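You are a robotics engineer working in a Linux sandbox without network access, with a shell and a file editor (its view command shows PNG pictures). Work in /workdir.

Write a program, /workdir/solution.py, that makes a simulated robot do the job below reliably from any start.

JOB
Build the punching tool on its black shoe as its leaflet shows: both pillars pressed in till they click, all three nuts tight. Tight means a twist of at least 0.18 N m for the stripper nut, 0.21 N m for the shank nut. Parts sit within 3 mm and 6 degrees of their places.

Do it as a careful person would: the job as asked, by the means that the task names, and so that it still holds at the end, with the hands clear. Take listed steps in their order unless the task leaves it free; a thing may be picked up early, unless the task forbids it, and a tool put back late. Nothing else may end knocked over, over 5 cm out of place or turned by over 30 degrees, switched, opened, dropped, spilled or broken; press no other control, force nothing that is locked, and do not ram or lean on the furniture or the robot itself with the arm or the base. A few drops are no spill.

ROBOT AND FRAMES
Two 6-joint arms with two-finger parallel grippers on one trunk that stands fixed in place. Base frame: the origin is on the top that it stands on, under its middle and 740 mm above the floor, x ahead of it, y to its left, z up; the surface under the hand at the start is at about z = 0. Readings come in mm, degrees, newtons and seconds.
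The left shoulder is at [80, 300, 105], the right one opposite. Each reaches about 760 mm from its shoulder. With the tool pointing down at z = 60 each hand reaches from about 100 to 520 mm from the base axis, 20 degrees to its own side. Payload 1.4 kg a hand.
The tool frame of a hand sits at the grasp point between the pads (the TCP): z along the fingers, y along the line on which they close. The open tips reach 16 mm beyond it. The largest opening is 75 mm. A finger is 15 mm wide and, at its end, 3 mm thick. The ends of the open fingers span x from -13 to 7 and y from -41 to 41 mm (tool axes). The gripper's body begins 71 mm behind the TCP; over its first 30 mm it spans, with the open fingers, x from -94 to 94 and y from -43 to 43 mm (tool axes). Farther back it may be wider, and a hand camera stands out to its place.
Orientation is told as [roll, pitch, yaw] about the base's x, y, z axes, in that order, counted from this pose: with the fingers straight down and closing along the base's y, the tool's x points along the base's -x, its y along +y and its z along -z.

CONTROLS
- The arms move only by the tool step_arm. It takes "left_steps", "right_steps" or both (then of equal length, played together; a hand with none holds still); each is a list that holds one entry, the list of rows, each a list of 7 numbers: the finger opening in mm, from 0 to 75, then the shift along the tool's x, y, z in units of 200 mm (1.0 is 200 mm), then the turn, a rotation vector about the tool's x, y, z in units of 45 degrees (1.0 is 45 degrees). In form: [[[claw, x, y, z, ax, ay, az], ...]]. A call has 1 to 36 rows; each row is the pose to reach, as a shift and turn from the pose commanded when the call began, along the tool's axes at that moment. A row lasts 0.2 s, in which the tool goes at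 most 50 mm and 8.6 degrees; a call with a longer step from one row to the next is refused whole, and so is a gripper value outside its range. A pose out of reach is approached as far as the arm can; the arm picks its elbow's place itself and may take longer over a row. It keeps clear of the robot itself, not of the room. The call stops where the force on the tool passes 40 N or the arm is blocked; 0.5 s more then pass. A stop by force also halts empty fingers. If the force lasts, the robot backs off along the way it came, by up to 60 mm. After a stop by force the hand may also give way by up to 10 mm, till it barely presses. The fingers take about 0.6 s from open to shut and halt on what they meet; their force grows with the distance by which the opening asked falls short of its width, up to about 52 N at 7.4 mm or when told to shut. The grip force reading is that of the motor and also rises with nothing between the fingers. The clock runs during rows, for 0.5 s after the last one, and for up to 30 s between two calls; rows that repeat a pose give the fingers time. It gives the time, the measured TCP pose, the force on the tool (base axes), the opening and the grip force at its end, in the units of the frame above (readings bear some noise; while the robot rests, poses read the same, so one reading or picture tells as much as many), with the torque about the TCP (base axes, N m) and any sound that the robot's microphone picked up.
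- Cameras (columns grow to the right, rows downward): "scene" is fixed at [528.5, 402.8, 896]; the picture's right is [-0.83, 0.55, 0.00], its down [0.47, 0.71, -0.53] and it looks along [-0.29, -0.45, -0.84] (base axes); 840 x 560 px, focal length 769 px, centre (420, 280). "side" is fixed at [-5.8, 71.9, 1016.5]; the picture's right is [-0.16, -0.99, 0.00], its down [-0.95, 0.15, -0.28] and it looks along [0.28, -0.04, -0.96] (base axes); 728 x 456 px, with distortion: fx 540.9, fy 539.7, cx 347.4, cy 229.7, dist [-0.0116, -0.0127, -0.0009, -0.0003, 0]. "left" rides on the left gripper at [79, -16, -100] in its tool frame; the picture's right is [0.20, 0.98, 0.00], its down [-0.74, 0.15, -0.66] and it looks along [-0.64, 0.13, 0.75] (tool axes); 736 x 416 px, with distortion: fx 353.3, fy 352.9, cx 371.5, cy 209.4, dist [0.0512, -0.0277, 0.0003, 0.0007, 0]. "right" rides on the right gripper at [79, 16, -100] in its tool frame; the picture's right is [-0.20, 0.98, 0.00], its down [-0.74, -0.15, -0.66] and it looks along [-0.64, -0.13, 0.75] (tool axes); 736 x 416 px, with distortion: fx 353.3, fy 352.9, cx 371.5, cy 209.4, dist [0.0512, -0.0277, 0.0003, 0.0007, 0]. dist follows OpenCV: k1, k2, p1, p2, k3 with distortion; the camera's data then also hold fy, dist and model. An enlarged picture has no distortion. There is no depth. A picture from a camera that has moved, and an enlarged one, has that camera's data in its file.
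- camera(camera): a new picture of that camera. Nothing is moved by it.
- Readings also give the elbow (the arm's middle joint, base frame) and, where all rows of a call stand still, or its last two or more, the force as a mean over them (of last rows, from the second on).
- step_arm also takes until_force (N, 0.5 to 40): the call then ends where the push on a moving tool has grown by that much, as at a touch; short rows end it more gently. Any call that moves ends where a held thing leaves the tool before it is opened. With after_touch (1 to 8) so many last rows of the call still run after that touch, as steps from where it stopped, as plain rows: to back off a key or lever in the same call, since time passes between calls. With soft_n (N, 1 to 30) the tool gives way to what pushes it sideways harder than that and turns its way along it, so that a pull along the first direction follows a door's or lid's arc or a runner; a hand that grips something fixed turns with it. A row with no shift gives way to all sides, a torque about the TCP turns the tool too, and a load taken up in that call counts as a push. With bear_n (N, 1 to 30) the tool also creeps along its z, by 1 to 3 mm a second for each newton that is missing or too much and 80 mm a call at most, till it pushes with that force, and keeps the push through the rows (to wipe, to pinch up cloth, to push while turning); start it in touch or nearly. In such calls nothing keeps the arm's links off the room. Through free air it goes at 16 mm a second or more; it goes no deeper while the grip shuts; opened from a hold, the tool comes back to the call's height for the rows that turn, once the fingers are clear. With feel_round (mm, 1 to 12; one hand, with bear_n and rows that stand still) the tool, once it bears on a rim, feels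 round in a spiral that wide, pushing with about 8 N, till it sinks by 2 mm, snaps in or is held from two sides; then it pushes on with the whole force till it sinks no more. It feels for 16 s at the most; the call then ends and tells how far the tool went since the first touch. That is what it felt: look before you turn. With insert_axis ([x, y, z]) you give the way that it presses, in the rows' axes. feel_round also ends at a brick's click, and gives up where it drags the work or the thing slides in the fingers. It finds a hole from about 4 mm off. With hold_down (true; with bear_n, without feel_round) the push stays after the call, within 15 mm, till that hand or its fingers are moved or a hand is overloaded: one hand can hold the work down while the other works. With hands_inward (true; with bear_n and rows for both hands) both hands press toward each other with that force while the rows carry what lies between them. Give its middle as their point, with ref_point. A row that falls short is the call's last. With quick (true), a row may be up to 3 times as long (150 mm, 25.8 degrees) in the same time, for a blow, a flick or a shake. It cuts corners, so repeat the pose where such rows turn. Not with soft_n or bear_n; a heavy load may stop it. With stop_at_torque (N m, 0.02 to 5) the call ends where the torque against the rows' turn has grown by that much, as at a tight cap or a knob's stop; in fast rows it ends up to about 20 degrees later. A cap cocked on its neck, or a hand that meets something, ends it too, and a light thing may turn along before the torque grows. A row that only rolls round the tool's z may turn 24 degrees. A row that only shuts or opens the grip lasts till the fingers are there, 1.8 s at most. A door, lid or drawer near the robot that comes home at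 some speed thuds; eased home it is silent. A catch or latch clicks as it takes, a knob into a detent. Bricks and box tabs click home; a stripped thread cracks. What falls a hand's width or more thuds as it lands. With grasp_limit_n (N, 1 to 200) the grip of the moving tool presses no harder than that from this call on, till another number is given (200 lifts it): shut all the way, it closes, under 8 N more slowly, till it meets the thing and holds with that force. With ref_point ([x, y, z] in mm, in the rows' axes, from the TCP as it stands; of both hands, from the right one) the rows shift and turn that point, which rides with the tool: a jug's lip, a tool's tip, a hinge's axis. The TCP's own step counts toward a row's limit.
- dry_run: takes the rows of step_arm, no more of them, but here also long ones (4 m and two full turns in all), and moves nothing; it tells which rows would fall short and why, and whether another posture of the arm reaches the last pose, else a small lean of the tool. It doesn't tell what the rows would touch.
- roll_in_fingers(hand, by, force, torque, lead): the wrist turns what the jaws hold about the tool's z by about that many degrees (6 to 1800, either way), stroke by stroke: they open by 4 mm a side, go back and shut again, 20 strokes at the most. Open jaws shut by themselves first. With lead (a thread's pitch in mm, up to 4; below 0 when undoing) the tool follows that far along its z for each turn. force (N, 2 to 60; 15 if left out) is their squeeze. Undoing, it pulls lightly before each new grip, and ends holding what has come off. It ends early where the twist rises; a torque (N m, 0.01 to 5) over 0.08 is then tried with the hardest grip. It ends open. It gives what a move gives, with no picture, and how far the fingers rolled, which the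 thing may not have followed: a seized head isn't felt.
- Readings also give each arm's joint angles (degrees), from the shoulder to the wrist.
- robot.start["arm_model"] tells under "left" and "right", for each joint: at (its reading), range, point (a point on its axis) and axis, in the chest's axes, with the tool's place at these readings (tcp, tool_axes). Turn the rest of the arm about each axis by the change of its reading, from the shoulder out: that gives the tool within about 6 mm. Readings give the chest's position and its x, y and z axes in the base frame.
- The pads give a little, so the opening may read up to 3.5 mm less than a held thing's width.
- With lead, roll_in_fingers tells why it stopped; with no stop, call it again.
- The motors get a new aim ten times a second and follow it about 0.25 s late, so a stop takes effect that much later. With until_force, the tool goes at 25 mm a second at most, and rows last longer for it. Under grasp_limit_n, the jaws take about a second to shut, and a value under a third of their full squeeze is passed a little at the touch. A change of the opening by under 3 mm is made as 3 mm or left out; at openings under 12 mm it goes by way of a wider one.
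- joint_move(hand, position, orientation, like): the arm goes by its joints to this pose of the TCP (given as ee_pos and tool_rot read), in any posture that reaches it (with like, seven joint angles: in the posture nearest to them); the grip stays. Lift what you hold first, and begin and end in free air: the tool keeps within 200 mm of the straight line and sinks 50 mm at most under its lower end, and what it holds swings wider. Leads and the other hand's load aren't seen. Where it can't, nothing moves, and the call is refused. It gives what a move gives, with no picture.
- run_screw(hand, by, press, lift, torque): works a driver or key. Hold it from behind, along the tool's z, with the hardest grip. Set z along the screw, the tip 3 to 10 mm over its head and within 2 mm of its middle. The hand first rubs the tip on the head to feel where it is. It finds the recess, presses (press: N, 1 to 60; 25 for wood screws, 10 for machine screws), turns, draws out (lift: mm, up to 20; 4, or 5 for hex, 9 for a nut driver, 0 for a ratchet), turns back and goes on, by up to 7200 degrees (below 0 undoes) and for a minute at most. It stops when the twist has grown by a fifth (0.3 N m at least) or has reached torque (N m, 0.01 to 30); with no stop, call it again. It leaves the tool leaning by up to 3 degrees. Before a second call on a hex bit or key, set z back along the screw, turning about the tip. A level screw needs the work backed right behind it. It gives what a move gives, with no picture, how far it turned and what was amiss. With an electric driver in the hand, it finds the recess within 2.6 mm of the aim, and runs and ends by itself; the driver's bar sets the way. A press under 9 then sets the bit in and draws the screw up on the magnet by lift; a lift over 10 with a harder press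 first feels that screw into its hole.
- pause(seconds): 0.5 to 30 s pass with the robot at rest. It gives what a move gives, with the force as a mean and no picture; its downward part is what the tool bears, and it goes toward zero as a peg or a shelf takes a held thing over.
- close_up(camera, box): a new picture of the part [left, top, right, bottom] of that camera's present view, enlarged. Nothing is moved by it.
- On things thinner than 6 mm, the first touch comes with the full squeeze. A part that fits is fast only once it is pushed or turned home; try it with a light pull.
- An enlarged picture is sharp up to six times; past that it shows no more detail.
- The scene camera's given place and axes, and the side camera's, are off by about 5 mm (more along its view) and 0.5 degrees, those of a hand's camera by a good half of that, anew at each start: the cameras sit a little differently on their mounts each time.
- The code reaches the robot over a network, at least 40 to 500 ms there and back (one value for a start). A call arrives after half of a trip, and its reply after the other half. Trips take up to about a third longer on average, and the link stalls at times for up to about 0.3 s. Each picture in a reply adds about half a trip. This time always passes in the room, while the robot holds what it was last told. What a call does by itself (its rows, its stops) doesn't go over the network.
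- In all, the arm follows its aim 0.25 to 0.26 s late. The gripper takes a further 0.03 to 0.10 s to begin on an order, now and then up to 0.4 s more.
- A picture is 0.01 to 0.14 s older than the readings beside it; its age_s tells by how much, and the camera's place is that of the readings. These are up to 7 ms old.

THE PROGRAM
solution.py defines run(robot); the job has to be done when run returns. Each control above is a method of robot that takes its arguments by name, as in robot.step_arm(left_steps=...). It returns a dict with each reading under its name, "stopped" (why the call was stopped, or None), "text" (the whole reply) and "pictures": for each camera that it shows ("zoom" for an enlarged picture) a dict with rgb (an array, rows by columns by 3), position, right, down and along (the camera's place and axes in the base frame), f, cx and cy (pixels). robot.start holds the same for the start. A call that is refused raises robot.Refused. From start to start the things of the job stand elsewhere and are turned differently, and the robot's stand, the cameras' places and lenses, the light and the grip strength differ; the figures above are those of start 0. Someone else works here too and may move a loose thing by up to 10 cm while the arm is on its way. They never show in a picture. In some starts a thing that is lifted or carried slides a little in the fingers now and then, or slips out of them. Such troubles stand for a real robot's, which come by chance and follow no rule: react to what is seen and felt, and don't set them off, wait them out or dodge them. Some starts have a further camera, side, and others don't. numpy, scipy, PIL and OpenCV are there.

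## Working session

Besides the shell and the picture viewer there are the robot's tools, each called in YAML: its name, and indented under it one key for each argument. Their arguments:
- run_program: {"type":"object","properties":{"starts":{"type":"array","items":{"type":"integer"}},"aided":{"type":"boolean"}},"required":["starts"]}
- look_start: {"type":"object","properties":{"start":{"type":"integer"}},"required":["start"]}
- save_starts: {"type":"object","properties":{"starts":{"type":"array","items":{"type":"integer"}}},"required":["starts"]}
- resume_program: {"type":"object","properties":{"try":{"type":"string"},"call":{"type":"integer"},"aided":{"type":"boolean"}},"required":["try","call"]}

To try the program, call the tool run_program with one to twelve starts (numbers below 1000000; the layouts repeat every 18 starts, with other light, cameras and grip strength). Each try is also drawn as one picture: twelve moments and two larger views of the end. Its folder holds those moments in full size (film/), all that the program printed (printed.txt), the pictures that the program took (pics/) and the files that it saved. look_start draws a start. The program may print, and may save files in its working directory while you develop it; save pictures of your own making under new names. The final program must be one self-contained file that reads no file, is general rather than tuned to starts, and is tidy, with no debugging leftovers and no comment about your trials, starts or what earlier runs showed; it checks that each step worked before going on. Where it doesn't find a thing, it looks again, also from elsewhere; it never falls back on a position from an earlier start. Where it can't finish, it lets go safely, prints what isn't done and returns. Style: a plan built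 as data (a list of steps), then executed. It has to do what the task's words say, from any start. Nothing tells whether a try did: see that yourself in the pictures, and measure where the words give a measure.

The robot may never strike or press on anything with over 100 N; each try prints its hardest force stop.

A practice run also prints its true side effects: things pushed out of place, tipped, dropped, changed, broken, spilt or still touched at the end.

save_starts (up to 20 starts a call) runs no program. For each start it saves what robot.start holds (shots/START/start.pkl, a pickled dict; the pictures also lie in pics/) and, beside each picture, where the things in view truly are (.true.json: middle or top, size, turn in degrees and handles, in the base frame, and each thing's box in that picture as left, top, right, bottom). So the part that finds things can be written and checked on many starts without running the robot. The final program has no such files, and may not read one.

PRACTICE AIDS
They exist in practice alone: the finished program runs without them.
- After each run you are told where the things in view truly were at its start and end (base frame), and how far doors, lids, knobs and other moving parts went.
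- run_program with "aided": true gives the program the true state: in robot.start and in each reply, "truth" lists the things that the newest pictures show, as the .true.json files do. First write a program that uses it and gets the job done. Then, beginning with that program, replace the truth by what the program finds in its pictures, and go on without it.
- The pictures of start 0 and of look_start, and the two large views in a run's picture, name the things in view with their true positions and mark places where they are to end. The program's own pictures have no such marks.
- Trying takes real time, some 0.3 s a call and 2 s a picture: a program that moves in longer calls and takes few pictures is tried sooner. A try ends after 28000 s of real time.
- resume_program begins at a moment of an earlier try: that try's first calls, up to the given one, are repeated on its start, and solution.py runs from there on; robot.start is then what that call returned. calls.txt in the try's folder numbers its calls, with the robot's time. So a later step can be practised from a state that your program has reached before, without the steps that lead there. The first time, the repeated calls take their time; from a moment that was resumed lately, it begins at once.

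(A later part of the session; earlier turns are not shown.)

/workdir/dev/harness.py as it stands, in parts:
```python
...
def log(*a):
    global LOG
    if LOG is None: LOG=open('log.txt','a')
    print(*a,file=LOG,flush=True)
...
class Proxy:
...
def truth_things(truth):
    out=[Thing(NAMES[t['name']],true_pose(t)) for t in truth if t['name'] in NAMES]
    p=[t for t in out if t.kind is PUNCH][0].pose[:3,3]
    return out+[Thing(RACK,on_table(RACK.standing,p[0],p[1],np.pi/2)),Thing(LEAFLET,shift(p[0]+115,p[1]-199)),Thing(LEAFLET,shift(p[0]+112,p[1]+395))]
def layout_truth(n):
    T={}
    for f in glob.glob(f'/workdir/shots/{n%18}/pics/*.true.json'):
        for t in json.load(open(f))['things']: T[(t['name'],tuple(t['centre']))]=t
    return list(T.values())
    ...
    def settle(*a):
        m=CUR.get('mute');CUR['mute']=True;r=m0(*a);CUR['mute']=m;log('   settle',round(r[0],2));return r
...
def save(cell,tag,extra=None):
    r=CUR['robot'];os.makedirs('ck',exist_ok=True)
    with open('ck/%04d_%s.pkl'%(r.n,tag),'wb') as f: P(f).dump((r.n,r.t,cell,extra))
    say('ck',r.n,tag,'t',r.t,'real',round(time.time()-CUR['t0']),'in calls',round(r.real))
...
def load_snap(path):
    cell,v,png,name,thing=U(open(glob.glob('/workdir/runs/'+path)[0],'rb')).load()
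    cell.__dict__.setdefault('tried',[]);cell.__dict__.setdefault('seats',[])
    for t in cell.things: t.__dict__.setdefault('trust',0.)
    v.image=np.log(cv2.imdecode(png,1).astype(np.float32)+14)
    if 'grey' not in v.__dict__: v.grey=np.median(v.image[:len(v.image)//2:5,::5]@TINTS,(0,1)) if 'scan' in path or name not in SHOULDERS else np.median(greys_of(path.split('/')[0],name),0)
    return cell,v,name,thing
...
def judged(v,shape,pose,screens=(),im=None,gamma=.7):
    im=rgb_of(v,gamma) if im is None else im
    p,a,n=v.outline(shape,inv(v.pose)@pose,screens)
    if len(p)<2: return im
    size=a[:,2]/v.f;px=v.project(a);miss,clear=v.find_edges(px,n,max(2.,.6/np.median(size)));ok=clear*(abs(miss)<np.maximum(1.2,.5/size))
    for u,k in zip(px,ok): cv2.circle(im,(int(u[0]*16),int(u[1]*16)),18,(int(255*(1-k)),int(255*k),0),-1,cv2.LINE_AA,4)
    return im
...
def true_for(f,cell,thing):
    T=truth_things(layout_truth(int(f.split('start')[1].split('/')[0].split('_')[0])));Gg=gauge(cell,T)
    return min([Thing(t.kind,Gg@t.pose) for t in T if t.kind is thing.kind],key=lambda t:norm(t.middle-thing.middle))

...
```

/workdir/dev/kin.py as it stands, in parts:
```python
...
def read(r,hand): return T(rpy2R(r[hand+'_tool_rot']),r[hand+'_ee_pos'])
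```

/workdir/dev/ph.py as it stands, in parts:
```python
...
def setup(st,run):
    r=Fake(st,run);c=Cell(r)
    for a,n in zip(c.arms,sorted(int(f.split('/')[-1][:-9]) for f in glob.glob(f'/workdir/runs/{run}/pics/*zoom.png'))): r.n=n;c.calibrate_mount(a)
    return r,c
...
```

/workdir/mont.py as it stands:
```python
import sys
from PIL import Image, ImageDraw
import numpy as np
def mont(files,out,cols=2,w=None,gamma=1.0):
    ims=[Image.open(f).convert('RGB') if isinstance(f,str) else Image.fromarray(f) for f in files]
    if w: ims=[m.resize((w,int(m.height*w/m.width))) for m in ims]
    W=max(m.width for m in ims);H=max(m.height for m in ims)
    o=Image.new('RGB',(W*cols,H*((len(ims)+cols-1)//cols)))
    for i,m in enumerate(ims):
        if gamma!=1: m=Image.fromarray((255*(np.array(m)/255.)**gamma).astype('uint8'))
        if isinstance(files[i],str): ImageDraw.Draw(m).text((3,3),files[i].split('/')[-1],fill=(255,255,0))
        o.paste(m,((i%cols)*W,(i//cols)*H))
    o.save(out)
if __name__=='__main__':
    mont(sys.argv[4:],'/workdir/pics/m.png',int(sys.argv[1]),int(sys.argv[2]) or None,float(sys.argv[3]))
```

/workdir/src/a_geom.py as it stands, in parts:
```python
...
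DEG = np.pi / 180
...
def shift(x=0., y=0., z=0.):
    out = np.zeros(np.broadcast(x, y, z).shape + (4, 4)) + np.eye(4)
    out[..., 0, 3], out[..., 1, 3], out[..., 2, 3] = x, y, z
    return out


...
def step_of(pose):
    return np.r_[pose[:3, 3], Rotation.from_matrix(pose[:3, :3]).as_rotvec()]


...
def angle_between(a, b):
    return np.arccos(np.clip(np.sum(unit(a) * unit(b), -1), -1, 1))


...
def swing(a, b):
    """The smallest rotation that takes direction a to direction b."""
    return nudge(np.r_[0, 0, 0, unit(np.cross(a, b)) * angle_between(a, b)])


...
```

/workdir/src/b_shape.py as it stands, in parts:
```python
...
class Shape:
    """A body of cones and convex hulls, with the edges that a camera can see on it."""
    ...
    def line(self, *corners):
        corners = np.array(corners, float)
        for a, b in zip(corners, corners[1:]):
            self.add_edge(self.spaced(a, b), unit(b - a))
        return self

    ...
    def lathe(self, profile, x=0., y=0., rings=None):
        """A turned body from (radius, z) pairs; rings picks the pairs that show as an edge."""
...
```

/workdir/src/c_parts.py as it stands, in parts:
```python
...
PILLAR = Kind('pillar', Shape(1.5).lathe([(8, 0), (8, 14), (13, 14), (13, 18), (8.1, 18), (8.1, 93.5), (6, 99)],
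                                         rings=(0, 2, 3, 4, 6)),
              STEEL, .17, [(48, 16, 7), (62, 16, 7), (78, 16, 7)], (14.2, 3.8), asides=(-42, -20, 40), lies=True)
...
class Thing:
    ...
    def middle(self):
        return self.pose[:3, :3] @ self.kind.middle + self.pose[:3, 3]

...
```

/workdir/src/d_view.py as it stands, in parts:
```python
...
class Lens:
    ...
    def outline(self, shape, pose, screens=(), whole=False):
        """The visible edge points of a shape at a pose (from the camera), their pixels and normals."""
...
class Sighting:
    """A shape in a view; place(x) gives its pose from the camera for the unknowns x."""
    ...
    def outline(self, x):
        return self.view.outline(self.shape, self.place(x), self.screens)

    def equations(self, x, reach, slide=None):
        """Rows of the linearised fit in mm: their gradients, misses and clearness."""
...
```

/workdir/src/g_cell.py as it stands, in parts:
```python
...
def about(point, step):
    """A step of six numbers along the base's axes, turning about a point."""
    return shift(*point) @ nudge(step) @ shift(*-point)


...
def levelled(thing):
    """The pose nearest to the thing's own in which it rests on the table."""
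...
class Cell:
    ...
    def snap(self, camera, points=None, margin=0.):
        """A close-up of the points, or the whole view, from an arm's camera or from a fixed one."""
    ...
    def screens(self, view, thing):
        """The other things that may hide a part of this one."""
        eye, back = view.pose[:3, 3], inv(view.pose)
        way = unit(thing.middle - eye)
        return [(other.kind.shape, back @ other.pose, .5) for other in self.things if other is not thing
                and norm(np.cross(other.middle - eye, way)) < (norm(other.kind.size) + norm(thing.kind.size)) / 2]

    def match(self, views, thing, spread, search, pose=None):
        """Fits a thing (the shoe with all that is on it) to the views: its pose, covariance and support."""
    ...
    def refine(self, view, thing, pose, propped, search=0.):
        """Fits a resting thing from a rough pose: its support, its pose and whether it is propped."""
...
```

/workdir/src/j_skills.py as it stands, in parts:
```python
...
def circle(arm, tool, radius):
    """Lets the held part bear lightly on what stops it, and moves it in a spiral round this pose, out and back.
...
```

View /workdir/pics/m.png

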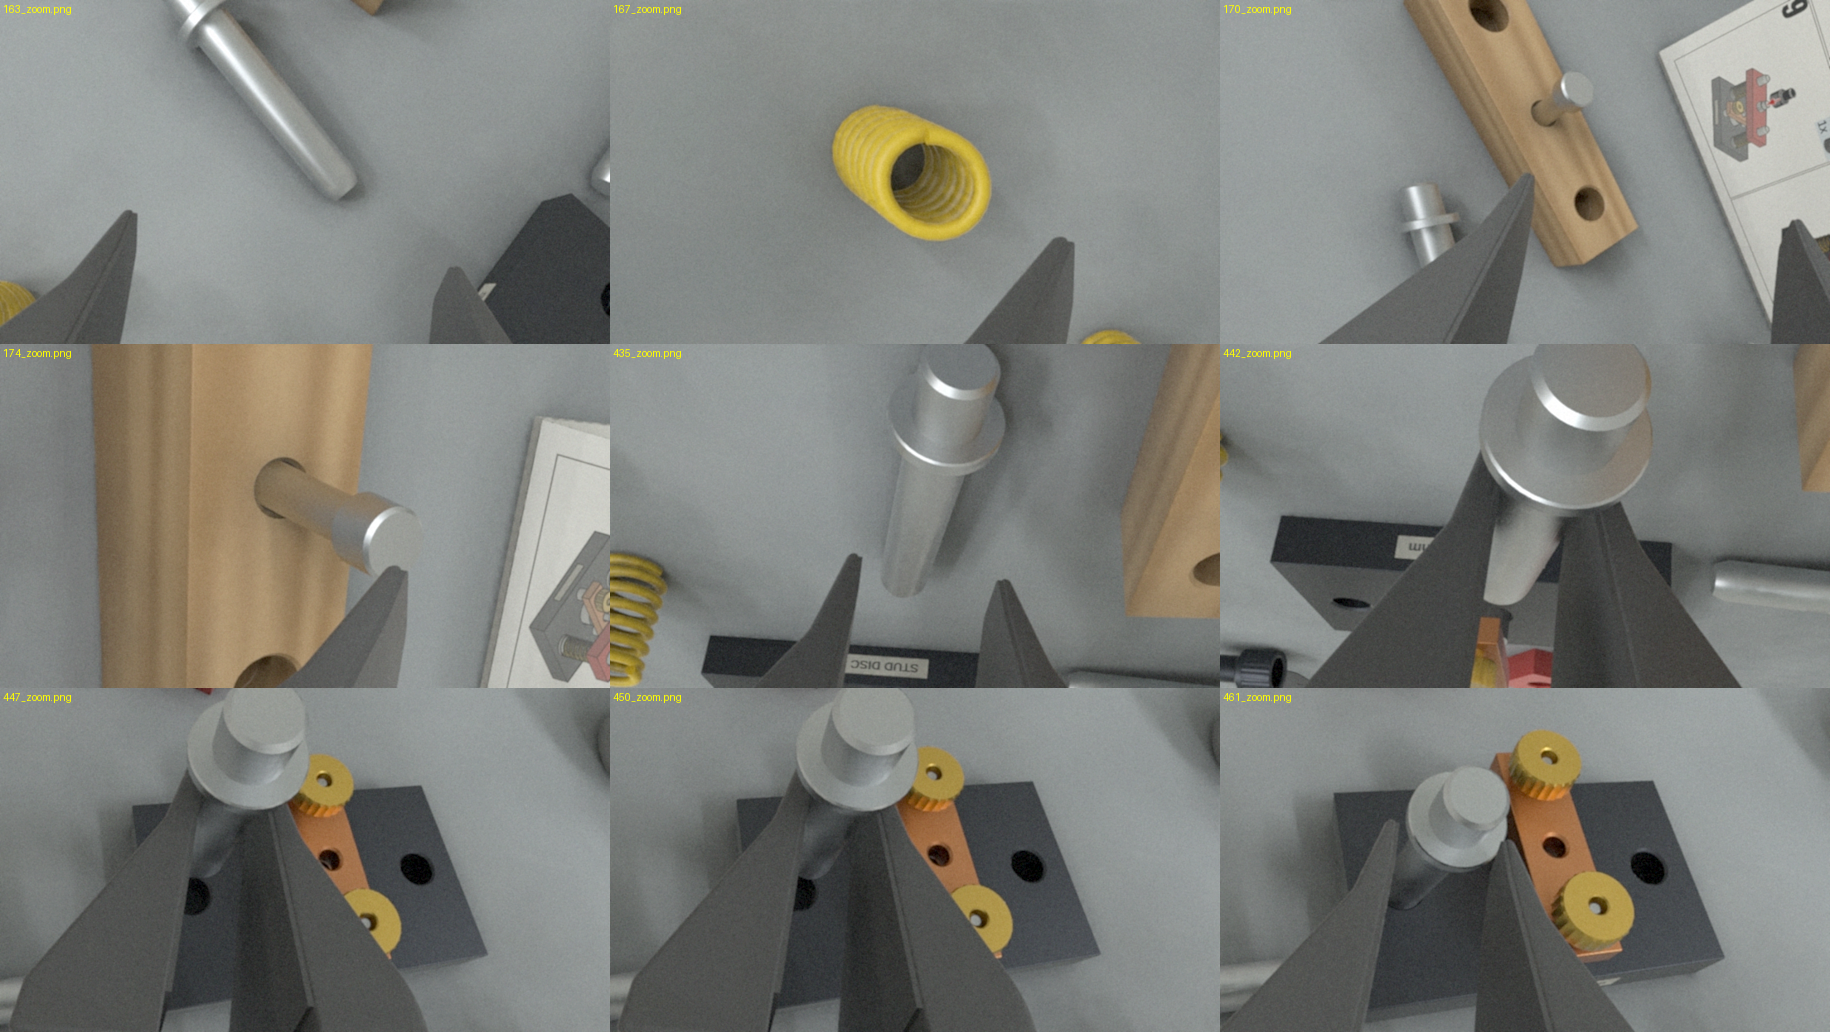

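```bash
cd /workdir; cat dev/load.py dev/ed.py dev/py; ls -d runs/*/snaps | wc -l; ls -d runs/*/snaps | tail -50 | tr '\n' ' '; sed -n 1,239p src/e_arm.py
```

```text
import glob,os,sys
def source(): return ''.join(open(f).read() for f in sorted(glob.glob('/workdir/src/*.py')))
def load(g):
    for f in sorted(glob.glob('/workdir/src/*.py')): exec(compile(open(f).read(),f,'exec'),g)
def sub(p,*pairs):
    p='/workdir/'+p;s=open(p).read()
    for a,b in zip(pairs[::2],pairs[1::2]):
        assert a in s,(p,a)
        s=s.replace(a,b)
    open(p,'w').write(s)
def between(p,a,b,new):
    p='/workdir/'+p;s=open(p).read();i=s.index(a);j=s.index(b,i) if b else len(s)
    open(p,'w').write(s[:i]+new+s[j:])
#!/bin/bash
cd /workdir/dev; OMP_NUM_THREADS=1 PYTHONPATH=/workdir/dev:$PYTHONPATH exec python "$@"
92
runs/043_start79/snaps runs/043_start81/snaps runs/044_start65/snaps runs/045_start79/snaps runs/046_start79/snaps runs/047_start76/snaps runs/048_start66/snaps runs/048_start67/snaps runs/048_start69/snaps runs/048_start70/snaps runs/048_start71/snaps runs/048_start94/snaps runs/052_start66/snaps runs/053_start84/snaps runs/053_start87/snaps runs/053_start90/snaps runs/053_start91/snaps runs/053_start92/snaps runs/053_start93/snaps runs/053_start95/snaps runs/053_start97/snaps runs/054_start100/snaps runs/054_start101/snaps runs/054_start102/snaps runs/054_start103/snaps runs/054_start105/snaps runs/054_start108/snaps runs/054_start109/snaps runs/054_start111/snaps runs/056_start120/snaps runs/056_start121/snaps runs/056_start122/snaps runs/056_start123/snaps runs/056_start124/snaps runs/056_start125/snaps runs/056_start128/snaps runs/056_start133/snaps runs/057_start121/snaps runs/057_start122/snaps runs/057_start123/snaps runs/057_start124/snaps runs/057_start125/snaps runs/057_start128/snaps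 runs/057_start133/snaps runs/057_start144/snaps runs/058_start123/snaps runs/059_start124/snaps runs/060_start133/snaps runs/061_start124/snaps runs/062_start133/snaps 

# ---------------------------------------------------------------- driving an arm

FRICTION_LAG = np.array([.15, .2, .25, .25, .2, .17]) * DEG
STIFFNESS = np.array([80, 80, 80, 40, 10, 10])  # N m a radian
PLAY = np.array([.11, 0, 0, 0, 0, 0]) * DEG
ERROR_USUAL = np.r_[np.zeros(6), np.array([0, .05, .3, .2]) * DEG, np.zeros(5)]
ERROR_SPREAD = np.r_[np.array([.5, .7, .7, 2, 2, 2, .04, .05, .2, .2]) * DEG, 7, 7, 2, .6 * DEG, .6 * DEG]
LINK_WEIGHTS = [(1, (0, 0, 130), -11.8 * UP), (2, (-45, 0, 130), -9.8 * UP), (3, (0, 0, 40), -4.4 * UP),
                (4, (0, 0, 20), -3.9 * UP), (5, (-35, 0, -95), -6.9 * UP)]
UPPER_ARM_SHAPE = Shape(99.).lathe([(48, -30), (48, UPPER_ARM + 40)])
FOREARM_SHAPE = Shape(99.).lathe([(45, -30), (45, FOREARM[1] + 30)], x=-55)


def joint_torques(q, loads):
    """What these loads (link, place on it, force in N) put on each joint, in N m."""
    frames = links(np.eye(4), q)
    out = np.zeros(np.shape(q))
    for link, place, force in loads:
        point = carry(frames[link], np.array([place]))[..., 0, :]
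        for joint, axis in enumerate((2, 1, 1, 1, 0, 2)[:link + 1]):
            frame = frames[min(joint, 4)]
            out[..., joint] += np.sum(np.cross(point - frame[..., :3, 3], force) * frame[..., :3, axis], -1) / 1000
    return out


GUARDED_HAND = np.vstack([beads((-84, -36, -69), (-13, -36, -69), (-13, 36, -69), (-84, 36, -69), radius=25, pitch=40),
                          beads((-20, -25, -35), (-20, 25, -35), radius=18, pitch=60),
                          [(-8, -21, 6, 6), (-8, 21, 6, 6), (-44, 0, -140, 21)]])
GUARDED_POLE = np.vstack([[(0, 0, 38, 55)], beads((-2, 0, 80), (-142, 0, 460), radius=32, pitch=35)])
GUARDED_FOOT = beads((0, -75, -95), (0, 75, -95), radius=54, pitch=35)
GUARDED_TURRET = np.vstack([[(25, 0, 0, 48)], beads((0, 0, -90), (0, 0, 27), radius=45, pitch=30)])
GUARDED_UPPER_ARM = beads((-4, 0, 35), (-4, 0, 260), radius=48, pitch=35)


def guard_room(side, motors):
    """About how many mm the hand has left before the robot stops it short of its own body."""
    def placed(frame, balls):
        return carry(frame, balls[:, :3]), balls[:, 3]

    def apart(one, other):
        squares = sum((one[0][..., :, None, k] - other[0][..., None, :, k]) ** 2 for k in range(3))
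        return (np.sqrt(squares) - one[1][:, None] - other[1]).min((-1, -2))

    shoulder = shift(*SHOULDERS[side])
    turret, upper, _, wrist, _, tool = links(shoulder, motors)
    hand = placed(tool, np.vstack([GUARDED_HAND, (78, CAMERA_Y[side], -113, 17)]))
    wrist = placed(wrist, np.array([(0, 0, 45, 42)]))
    trunk = placed(np.eye(4), GUARDED_POLE), placed(turret, GUARDED_TURRET)
    return np.min([apart(*pair) for pair in itertools.product((hand, wrist), trunk)]
                  + [apart(hand, placed(upper, GUARDED_UPPER_ARM)), apart(hand, placed(shoulder, GUARDED_FOOT))], 0)


class Arm:
    """One arm. Its readings are off by errors: six joint offsets, four sags, its base's shift and lean."""

    def __init__(self, robot, name):
        self.robot, self.name = robot, name
        self.errors, self.given_base = ERROR_USUAL, shift(*SHOULDERS[name])
        self.held = self.grasp = None  # the thing in the fingers, and the way it is held
        self.hold = self.gripped = None  # its pose in the tool frame: as last seen, and as it was gripped
        self.heard = ''
        self.barred = np.zeros((0, 6))  # joint angles that the robot has turned down
        self.motors, self.slack = None, np.zeros(6)  # slack: where the links lie within their gears' play
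        self.take_in(robot.start)
        self.aim, self.opening = self.motors, 75.
        self.lens = Lens(robot.start['pictures'][name])
        self.mount = self.given_mount = inv(self.reading) @ self.lens.given

    def take_in(self, reply):
        roll, pitch, yaw = np.radians(reply[self.name + '_tool_rot'])
        self.take_reading(shift(*reply[self.name + '_ee_pos'])
                          @ turn('z', yaw) @ turn('y', pitch) @ turn('x', roll) @ TOOL_DOWN)
        self.width, self.force = reply[self.name + '_width'], np.array(reply[self.name + '_force'])
        self.heard += ' '.join(re.findall('heard: .*', reply.get('text', '')))
        return reply

    def take_reading(self, pose):
        self.reading = pose
        self.turn_motors(joints_for(self.given_base, pose))
        if self.held:
            self.held.pose = self.tool @ self.hold

    def turn_motors(self, motors):
        if self.motors is not None:
            self.slack = np.clip(self.slack + self.motors - motors, -PLAY, PLAY)
        self.motors = motors

    def error(self, q, errors=None):
        errors = self.errors if errors is None else errors
        return errors[:6] + np.r_[0, errors[6:10], 0] * joint_torques(q, LINK_WEIGHTS)

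    def spare(self, q):
        """By how many radians the arm is clear of its ends, its own body and what is barred, at true joint angles."""
        motors = q - self.errors[:6]
        spare = np.array(np.minimum(joint_room(q) + 2 * DEG, joint_room(motors)))
        near = spare > -9 * DEG
        barred = norm(q[near][:, None] - self.barred, axis=2).min(1, initial=9) - 4 * DEG
        spare[near] = np.min([spare[near], barred, (2 + guard_room(self.name, motors[near]) / 3) * DEG], 0)
        return spare

    def base_for(self, errors):
        return self.given_base @ nudge(np.r_[errors[10:], 0])

    @property
    def base(self):
        return self.base_for(self.errors)

    @property
    def joints(self):
        return self.motors + self.slack + self.error(self.motors)

    @property
    def tool(self):
        return forward(self.base, self.joints)

    @property
    def eye(self):
        return self.tool @ self.mount

    @property
    def has_lost_hold(self):
        return self.held and self.width < self.grasp.width - 7

    def lens_at(self, q):
        """The hand's camera as it would stand at these joint angles."""
        lens = copy.copy(self.lens)
        lens.pose = forward(self.base, q) @ self.mount
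        lens.screens = [(hand_shape(round(self.width)), inv(self.mount), 6.)]
        return lens

    def locate(self, view):
        """Gives a new picture of the hand's camera its true pose."""
        self.take_reading(view.given @ inv(self.given_mount))
        view.pose = self.eye

    def screens(self, camera):
        """The arm's own parts as they may hide things from a camera."""
        frames = inv(camera) @ np.array(links(self.base, self.joints))
        return [(UPPER_ARM_SHAPE, frames[1], 0.), (FOREARM_SHAPE, frames[2], 0.),
                (hand_shape(round(self.width)), frames[5], 1.5)]

    def rows(self, aims, opening):
        """The robot's argument that takes the motors to these angles, row by row."""
        steps = [step_of(pose) for pose in inv(forward(self.base, self.aim)) @ forward(self.base, aims)]
        for before, step in zip(steps, steps[1:]):
            if norm(step[3:] - before[3:]) > np.pi:
                step[3:] -= 2 * np.pi * unit(step[3:])
        return {self.name + '_steps': [[[float(opening), *(step[:3] / 200).tolist(), *(step[3:] / (45 * DEG)).tolist()]
                                        for step in steps]]}

    def vet(self, aims):
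        """Asks the robot, without moving, whether it would go through these motor angles."""
        aims = aims[np.unique(np.linspace(0, len(aims) - 1, 36).round().astype(int))]
        answer = self.robot.dry_run(**self.rows(aims, self.opening))['text']
        short = re.search(r'fall short: rows? (\d+)', answer)
        if short:
            barred = aims[[int(short[1]) - 1] + [-1] * ('no clear posture' in answer)]
            self.barred = np.vstack([self.barred, barred + self.error(barred)])
            raise Barred(f'the {self.name} arm cannot go that way')

    def play(self, aims, opening=None, **options):
        """Sends one row for each set of motor angles."""
        opening = self.opening if opening is None else opening
        reply = self.robot.step_arm(**self.rows(aims, opening), **options)
        for aim in () if reply['stopped'] else aims[:-2]:
            self.turn_motors(aim)
        self.take_in(reply)
        self.opening = opening
        gave_way = reply['stopped'] or 'out of reach' in reply['text'] or 'bear_n' in options
        self.aim = self.motors if gave_way else aims[-1]
        if self.has_lost_hold:
            raise Trouble(f'the {self.held.kind.name} has slipped out of the fingers')
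        return reply

    def aims_for(self, path, stride, swivel=7. * DEG, bearing=0.):
        """Motor angles along a path of true joint angles, at most stride mm and swivel apart.

        They allow for friction and a held part's weight, and let that part or the fingertips bear down by some newtons.
        """
        path = np.array(path)
        path = np.vstack([self.motors + self.slack, path - self.error(path - self.error(path))])
        fine = np.vstack([np.linspace(a, b, 12, endpoint=False) for a, b in zip(path, path[1:])] + [path[-1]])
        poses = forward(self.base, fine)
        moves = inv(poses[:-1]) @ poses[1:]
        effort = np.maximum(norm(moves[:, :3, 3], axis=1) / stride,
                            Rotation.from_matrix(moves[:, :3, :3]).magnitude() / swivel)
        effort = np.r_[0, np.cumsum(effort + 1e-9)]
        marks = np.linspace(0, effort[-1], int(effort[-1] * 1.04) + 2)[1:]
        aims = np.stack([np.interp(marks, effort, column) for column in fine.T], 1)
        point = carry(self.hold, self.held.kind.middle[None])[0] if self.held else (0, 0, 16)
        weight = 9.8 * self.held.kind.mass if self.held else 0.
        droop = joint_torques(aims, [(5, point, (bearing - weight) * UP)]) / STIFFNESS
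        return aims - droop + (FRICTION_LAG + PLAY) * np.tanh(np.diff(aims, axis=0, prepend=path[:1]) / (.05 * DEG))

    def follow(self, path, stride, opening=None):
        """Goes along true joint angles in free air. A miss at the end shows how the robot's command has drifted."""
        if opening is not None and abs(opening - self.opening) > 1:
            self.grip(opening)
        aims = self.aims_for(path, stride)
        self.vet(aims)
        for first in range(0, len(aims), 36):
            reply = self.play(aims[first:first + 36])
            if reply['stopped'] or abs(self.motors - aims[:first + 36][-1]).max() > 4 * DEG:
                self.reset_aim()
                raise Trouble(f"the {self.name} arm was stopped on its way ({reply['stopped']})")
        self.aim = self.aim + .6 * np.clip(self.joints - path[-1], -DEG, DEG)

    def line_to(self, goal):
        """True joint angles along the straight way to a tool pose."""
        start = self.tool
        step = step_of(inv(start) @ goal)
        count = 1 + int(norm(step[:3]) / 12 + norm(step[3:]) / .15)
        path = joints_for(self.base, np.array([start @ nudge(step * k / count) for k in range(1, count + 1)]))
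        if not (self.spare(path) > min(self.spare(self.joints), 0) - 1.5 * DEG).all():
            raise NoWay(f'the {self.name} arm cannot reach along its way')
        return path

    def slide(self, goal, stride=15.):
        self.follow(self.line_to(goal), stride)

    def draw_off(self, goal, stride):
        """Slides towards a pose in free air, as far as the arm can."""
        start = self.tool
        for share in (1, .75, .5, .25):
            with contextlib.suppress(NoWay):
                return self.slide(start @ nudge(share * step_of(inv(start) @ goal)), stride)

    def grip(self, opening, **options):
        return self.play(self.aim[None], opening, **options)

    def reset_aim(self):
        """After a touch the robot's command is unknown; a move by joints to where it stands sets it."""
        angles = Rotation.from_matrix((self.reading @ TOOL_DOWN)[:3, :3]).as_euler('xyz', degrees=True)
        self.aim = self.motors
        with contextlib.suppress(self.robot.Refused):
            self.take_in(self.robot.joint_move(hand=self.name, position=self.reading[:3, 3].tolist(),
                                               orientation=angles.tolist()))
```

```bash
cd /workdir; cat > dev/collar.py <<'E'
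from harness import *
COLLAR=Shape(1.5).lathe([(13,14),(13,18)])
def collar(cell,v,thing,pose):
    s=Sighting(v,PILLAR.shape,cell.screens(v,thing),lambda x:inv(v.pose)@pose@shift(*x));s.equations(np.zeros(3),.6)
    p=s.outline(np.zeros(3))[0]
    if len(p)<4: return 0,0
    m=norm(p[:,:2],axis=1)>11
    return (s.hits[m].mean() if m.any() else 0),m.sum()
def both(cell,v,thing):
    sup,pose,pr=cell.settle(v,thing,12);c=collar(cell,v,thing,pose)
    rev=levelled(Thing(PILLAR,pose@about(PILLAR.middle,[0,0,0,np.pi,0,0])))
    r=max((cell.refine(v,thing,shift(*(rev[:2,2]*d))@rev,False,0) for d in (-12,-6,0,6,12)),key=lambda f:f[0])
    return sup,pose,c,r[0],r[1],collar(cell,v,thing,r[1])
if __name__=='__main__':
  out=[]
  for d in sorted(glob.glob('/workdir/runs/0[4-6]*/snaps'))[int(sys.argv[1])::2]:
    run=d.split('/')[-2]
    try: L=open(f'/workdir/runs/{run}/log.txt').read().split('\n')
    except OSError: continue
    n=0;ns=[]
    for l in L:
        if l[:1].isdigit(): n=int(l.split()[0])
        if l.startswith('LOOK pillar'): ns.append((n,'True' in l.split(']')[-1].split()[0]))
    for n,ok in ns:
        try: cell,v,name,thing=load_snap(f'{run}/snaps/{n:04d}_look_at.pkl')
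        except Exception as e: continue
        if thing is None or thing.kind is not PILLAR or not thing.on_its_side: continue
        a=both(cell,v,thing);t=true_for(run+'/',cell,Thing(PILLAR,a[1]))
        print(run,n,ok,'d %.0f a %.0f'%(norm(t.middle-Thing(PILLAR,a[1]).middle),angle_between(t.pose[:3,2],a[1][:3,2])/DEG),'| %.2f c %.2f %d | rev %.2f c %.2f %d'%(a[0],*a[2],a[3],*a[5]),flush=True)
E
(dev/py /workdir/dev/collar.py 0 > /tmp/c0.txt 2>&1 &) ; timeout 560 dev/py /workdir/dev/collar.py 1 > /tmp/c1.txt 2>&1; wc -l /tmp/c0.txt /tmp/c1.txt; tail -5 /tmp/c1.txt
```

```text
  186 /tmp/c0.txt
  218 /tmp/c1.txt
  404 total
057_start144 497 True d 1 a 0 | 0.90 c 0.89 76 | rev 0.47 c 0.22 79
059_start124 191 True d 2 a 0 | 0.87 c 0.83 83 | rev 0.59 c 0.26 83
059_start124 192 True d 1 a 0 | 0.70 c 0.00 0 | rev 0.48 c 0.39 64
059_start124 195 True d 1 a 0 | 0.79 c 0.79 75 | rev 0.56 c 0.14 68
059_start124 196 True d 0 a 0 | 0.84 c 0.61 43 | rev 0.58 c 0.18 83
```

```bash
cd /workdir; sleep 20; cat > /tmp/p.py <<'E'
import numpy as np,cv2,re
R=[l.split() for f in('/tmp/c0.txt','/tmp/c1.txt') for l in open(f) if '| rev' in l]
im=np.full((620,1240,3),255,'uint8')
for k in range(11):
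    for o in (0,620):
        cv2.line(im,(o+10+k*60,10),(o+10+k*60,610),(220,)*3);cv2.line(im,(o+10,10+k*60),(o+610,10+k*60),(220,)*3)
for r in R:
    ok=r[2]=='True';good=float(r[4])<5 and float(r[6])<8
    s,c,n,rs,rc,rn=map(float,(r[8],r[10],r[11],r[14],r[16],r[17]))
    col=(0,160,0) if good else (255,0,0) if ok else (0,160,255)
    if n>=12: cv2.circle(im,(int(10+600*s),int(610-600*c)),3,col,-1)
    if rn>=12 and good: cv2.circle(im,(int(10+600*rs),int(610-600*rc)),3,(0,0,255),-1)
    cv2.circle(im,(int(630+600*s),int(610-600*rs)),3,col,-1 if n>=12 else 1)
    if (good and (n<12 or c<.45 or s-rs<.1)) or (ok and not good and (c<.5 or s-rs<.12)): print(' '.join(r))
cv2.imwrite('/workdir/pics/m.png',im);print(len(R))
E
dev/py /tmp/p.py
```

```text
040_start60 116 True d 11 a 173 | 0.57 c 0.35 83 | rev 0.85 c 0.74 83
040_start62 136 True d 1 a 1 | 0.59 c 0.46 73 | rev 0.57 c 0.29 83
040_start62 390 True d 18 a 2 | 0.49 c 0.65 45 | rev 0.53 c 0.12 68
043_start76 477 True d 1 a 11 | 0.90 c 0.91 82 | rev 0.79 c 0.00 0
043_start81 126 True d 14 a 172 | 0.80 c 0.00 0 | rev 0.74 c 0.67 68
048_start70 437 True d 62 a 131 | 0.81 c 0.00 0 | rev 0.58 c 0.30 74
054_start100 449 True d 259 a 59 | 0.64 c 0.71 83 | rev 0.53 c 0.23 66
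054_start102 440 True d 4 a 1 | 0.77 c 0.71 83 | rev 0.67 c 0.11 56
054_start105 112 True d 1 a 90 | 0.79 c 0.80 65 | rev 0.77 c 0.00 0
054_start109 160 True d 2 a 89 | 0.90 c 0.90 67 | rev 0.83 c 0.00 0
056_start120 451 True d 3 a 1 | 0.69 c 0.51 83 | rev 0.72 c 0.00 0
056_start122 144 True d 4 a 0 | 0.79 c 0.48 11 | rev 0.50 c 0.20 68
056_start122 158 True d 10 a 170 | 0.86 c 0.00 0 | rev 0.47 c 0.43 67
056_start122 163 True d 4 a 1 | 0.49 c 0.47 83 | rev 0.42 c 0.21 82
056_start128 438 True d 2 a 1 | 0.76 c 0.42 26 | rev 0.55 c 0.26 83
056_start128 1420 True d 1 a 0 | 0.89 c 0.98 6 | rev 0.62 c 0.33 73
056_start128 1456 True d 21 a 2 | 0.85 c 0.73 65 | rev 0.88 c 0.00 0
056_start128 1465 True d 34 a 171 | 0.84 c 0.00 0 | rev 0.92 c 0.87 48
056_start128 1475 True d 34 a 171 | 0.88 c 0.00 0 | rev 0.93 c 0.91 52
057_start133 180 True d 2 a 0 | 0.83 c 0.76 66 | rev 0.81 c 0.03 8
057_start133 489 False d 1 a 0 | 0.29 c 0.00 0 | rev 0.41 c 0.49 51
057_start133 554 True d 2 a 1 | 0.85 c 0.88 83 | rev 0.75 c 0.00 0
040_start61 231 True d 293 a 172 | 0.45 c 0.22 59 | rev 0.51 c 0.20 57
043_start64 608 True d 40 a 127 | 0.84 c 0.75 83 | rev 0.80 c 0.05 10
043_start79 181 True d 8 a 4 | 0.57 c 0.50 71 | rev 0.52 c 0.71 10
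048_start66 121 True d 2 a 0 | 0.63 c 0.00 0 | rev 0.45 c 0.19 84
048_start66 539 True d 4 a 1 | 0.73 c 0.63 83 | rev 0.63 c 0.21 68
048_start66 557 True d 74 a 38 | 0.69 c 0.62 51 | rev 0.60 c 0.20 67
053_start97 470 True d 4 a 1 | 0.86 c 0.90 83 | rev 0.77 c 0.00 0
053_start97 478 False d 3 a 1 | 0.85 c 0.89 83 | rev 0.77 c 0.00 0
053_start97 484 True d 4 a 1 | 0.85 c 0.90 83 | rev 0.76 c 0.00 0
057_start124 126 True d 2 a 0 | 0.84 c 0.00 0 | rev 0.54 c 0.37 83
057_start124 216 True d 1 a 0 | 0.91 c 0.00 0 | rev 0.54 c 0.32 68
057_start144 111 True d 9 a 172 | 0.53 c 0.22 82 | rev 0.80 c 0.71 82
059_start124 192 True d 1 a 0 | 0.70 c 0.00 0 | rev 0.48 c 0.39 64
404
```

View /workdir/pics/m.png

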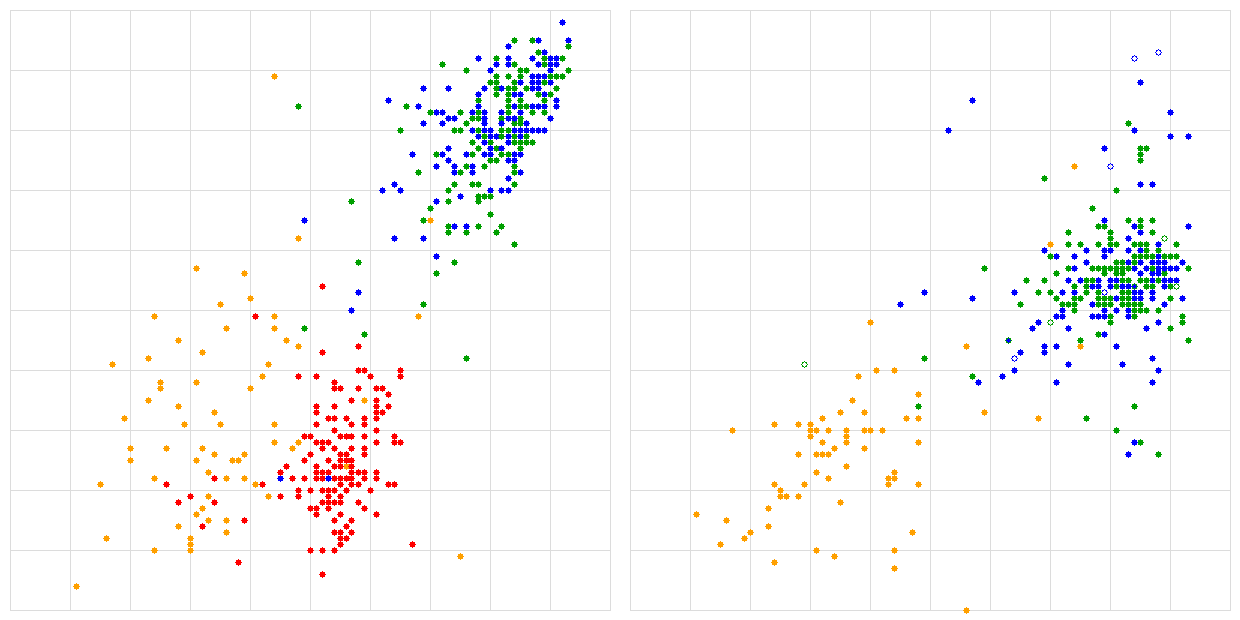

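```bash
cd /workdir; cat > dev/r167.py <<'E'
from ph import *
from collar import collar
r,c=setup(167,'075_start167');a=c.arms[0]
T=truth_things(layout_truth(167));c.things+=T
P0=min((t for t in T if t.kind is PILLAR),key=lambda t:norm(t.middle[:2]-[325,192]));true=P0.pose.copy();print(P0.middle)
ims=[]
for n,w in((163,75),(435,36)):
    r.n=n;a.width=w;v=c.snap(a,np.zeros((2,3)));P0.pose=true
    f=max((c.match([v],P0,[15,15,8,.05,.05,.05],30,shift(*d)@true) for d in itertools.product((-10,0,10),(-10,0,10),(-8,0,8))),key=lambda f:f[2]);print(n,'free fit',f[2],step_of(inv(true)@f[0]),collar(c,v,P0,f[0]))
    tp=levelled(Thing(PILLAR,f[0]));m0=Thing(PILLAR,f[0]).middle;m1=Thing(PILLAR,tp).middle
    v.pose=shift(*m1)@swing(f[0][:3,2],tp[:3,2])@shift(*-m0)@v.pose
    rev=levelled(Thing(PILLAR,tp@about(PILLAR.middle,[0,0,0,np.pi,0,0])))
    for nm,p in(('true',tp),('rev',rev)):
      for d in (0,10,20,30,40)[:5 if n==163 else 3]:
        P0.pose=shift(*(tp[:2,2]*d))@p;P0.trust=0 if n==163 else .1
        s,q,pr=c.settle(v,P0,16 if n==163 else 12)
        print(' ',nm,d,'-> %.2f'%s,'d %.0f a %.0f'%(norm(Thing(PILLAR,q).middle-m1),angle_between(q[:3,2],tp[:3,2])/DEG),pr,'collar %.2f %d'%collar(c,v,P0,q))
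        fn=f'/tmp/{n}{nm}{d}.png';Image.fromarray(judged(v,PILLAR.shape,q)).save(fn);ims.append(fn)
os.system('/workdir/dev/py /workdir/mont.py 4 460 1 '+' '.join(ims))
E
dev/py /workdir/dev/r167.py
```

```text
[325.   192.    10.92]
163 free fit 0.69090694 [ -6.74   9.09 -10.92  -0.02   0.01   0.  ] (np.float32(0.5368256), np.int64(55))
  true 0 -> 0.69 d 0 a 0 False collar 0.54 55
  true 10 -> 0.69 d 0 a 0 False collar 0.54 55
  true 20 -> 0.57 d 17 a 0 False collar 0.31 72
  true 30 -> 0.55 d 18 a 172 False collar 0.34 65
  true 40 -> 0.54 d 22 a 172 False collar 0.33 65
  rev 0 -> 0.69 d 0 a 0 False collar 0.54 55
  rev 10 -> 0.69 d 0 a 0 False collar 0.54 55
  rev 20 -> 0.57 d 18 a 172 False collar 0.34 65
  rev 30 -> 0.55 d 18 a 172 False collar 0.34 65
  rev 40 -> 0.54 d 22 a 172 False collar 0.33 65
435 free fit 0.84507376 [ 4.9  -7.9  -4.13 -0.02  0.05 -0.  ] (np.float32(0.8213691), np.int64(81))
  true 0 -> 0.84 d 0 a 0 False collar 0.82 81
  true 10 -> 0.84 d 0 a 0 False collar 0.81 81
  true 20 -> 0.48 d 19 a 0 False collar 0.31 81
  rev 0 -> 0.84 d 0 a 0 False collar 0.82 81
  rev 10 -> 0.84 d 0 a 0 False collar 0.81 81
  rev 20 -> 0.44 d 20 a 172 False collar 0.20 81
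```

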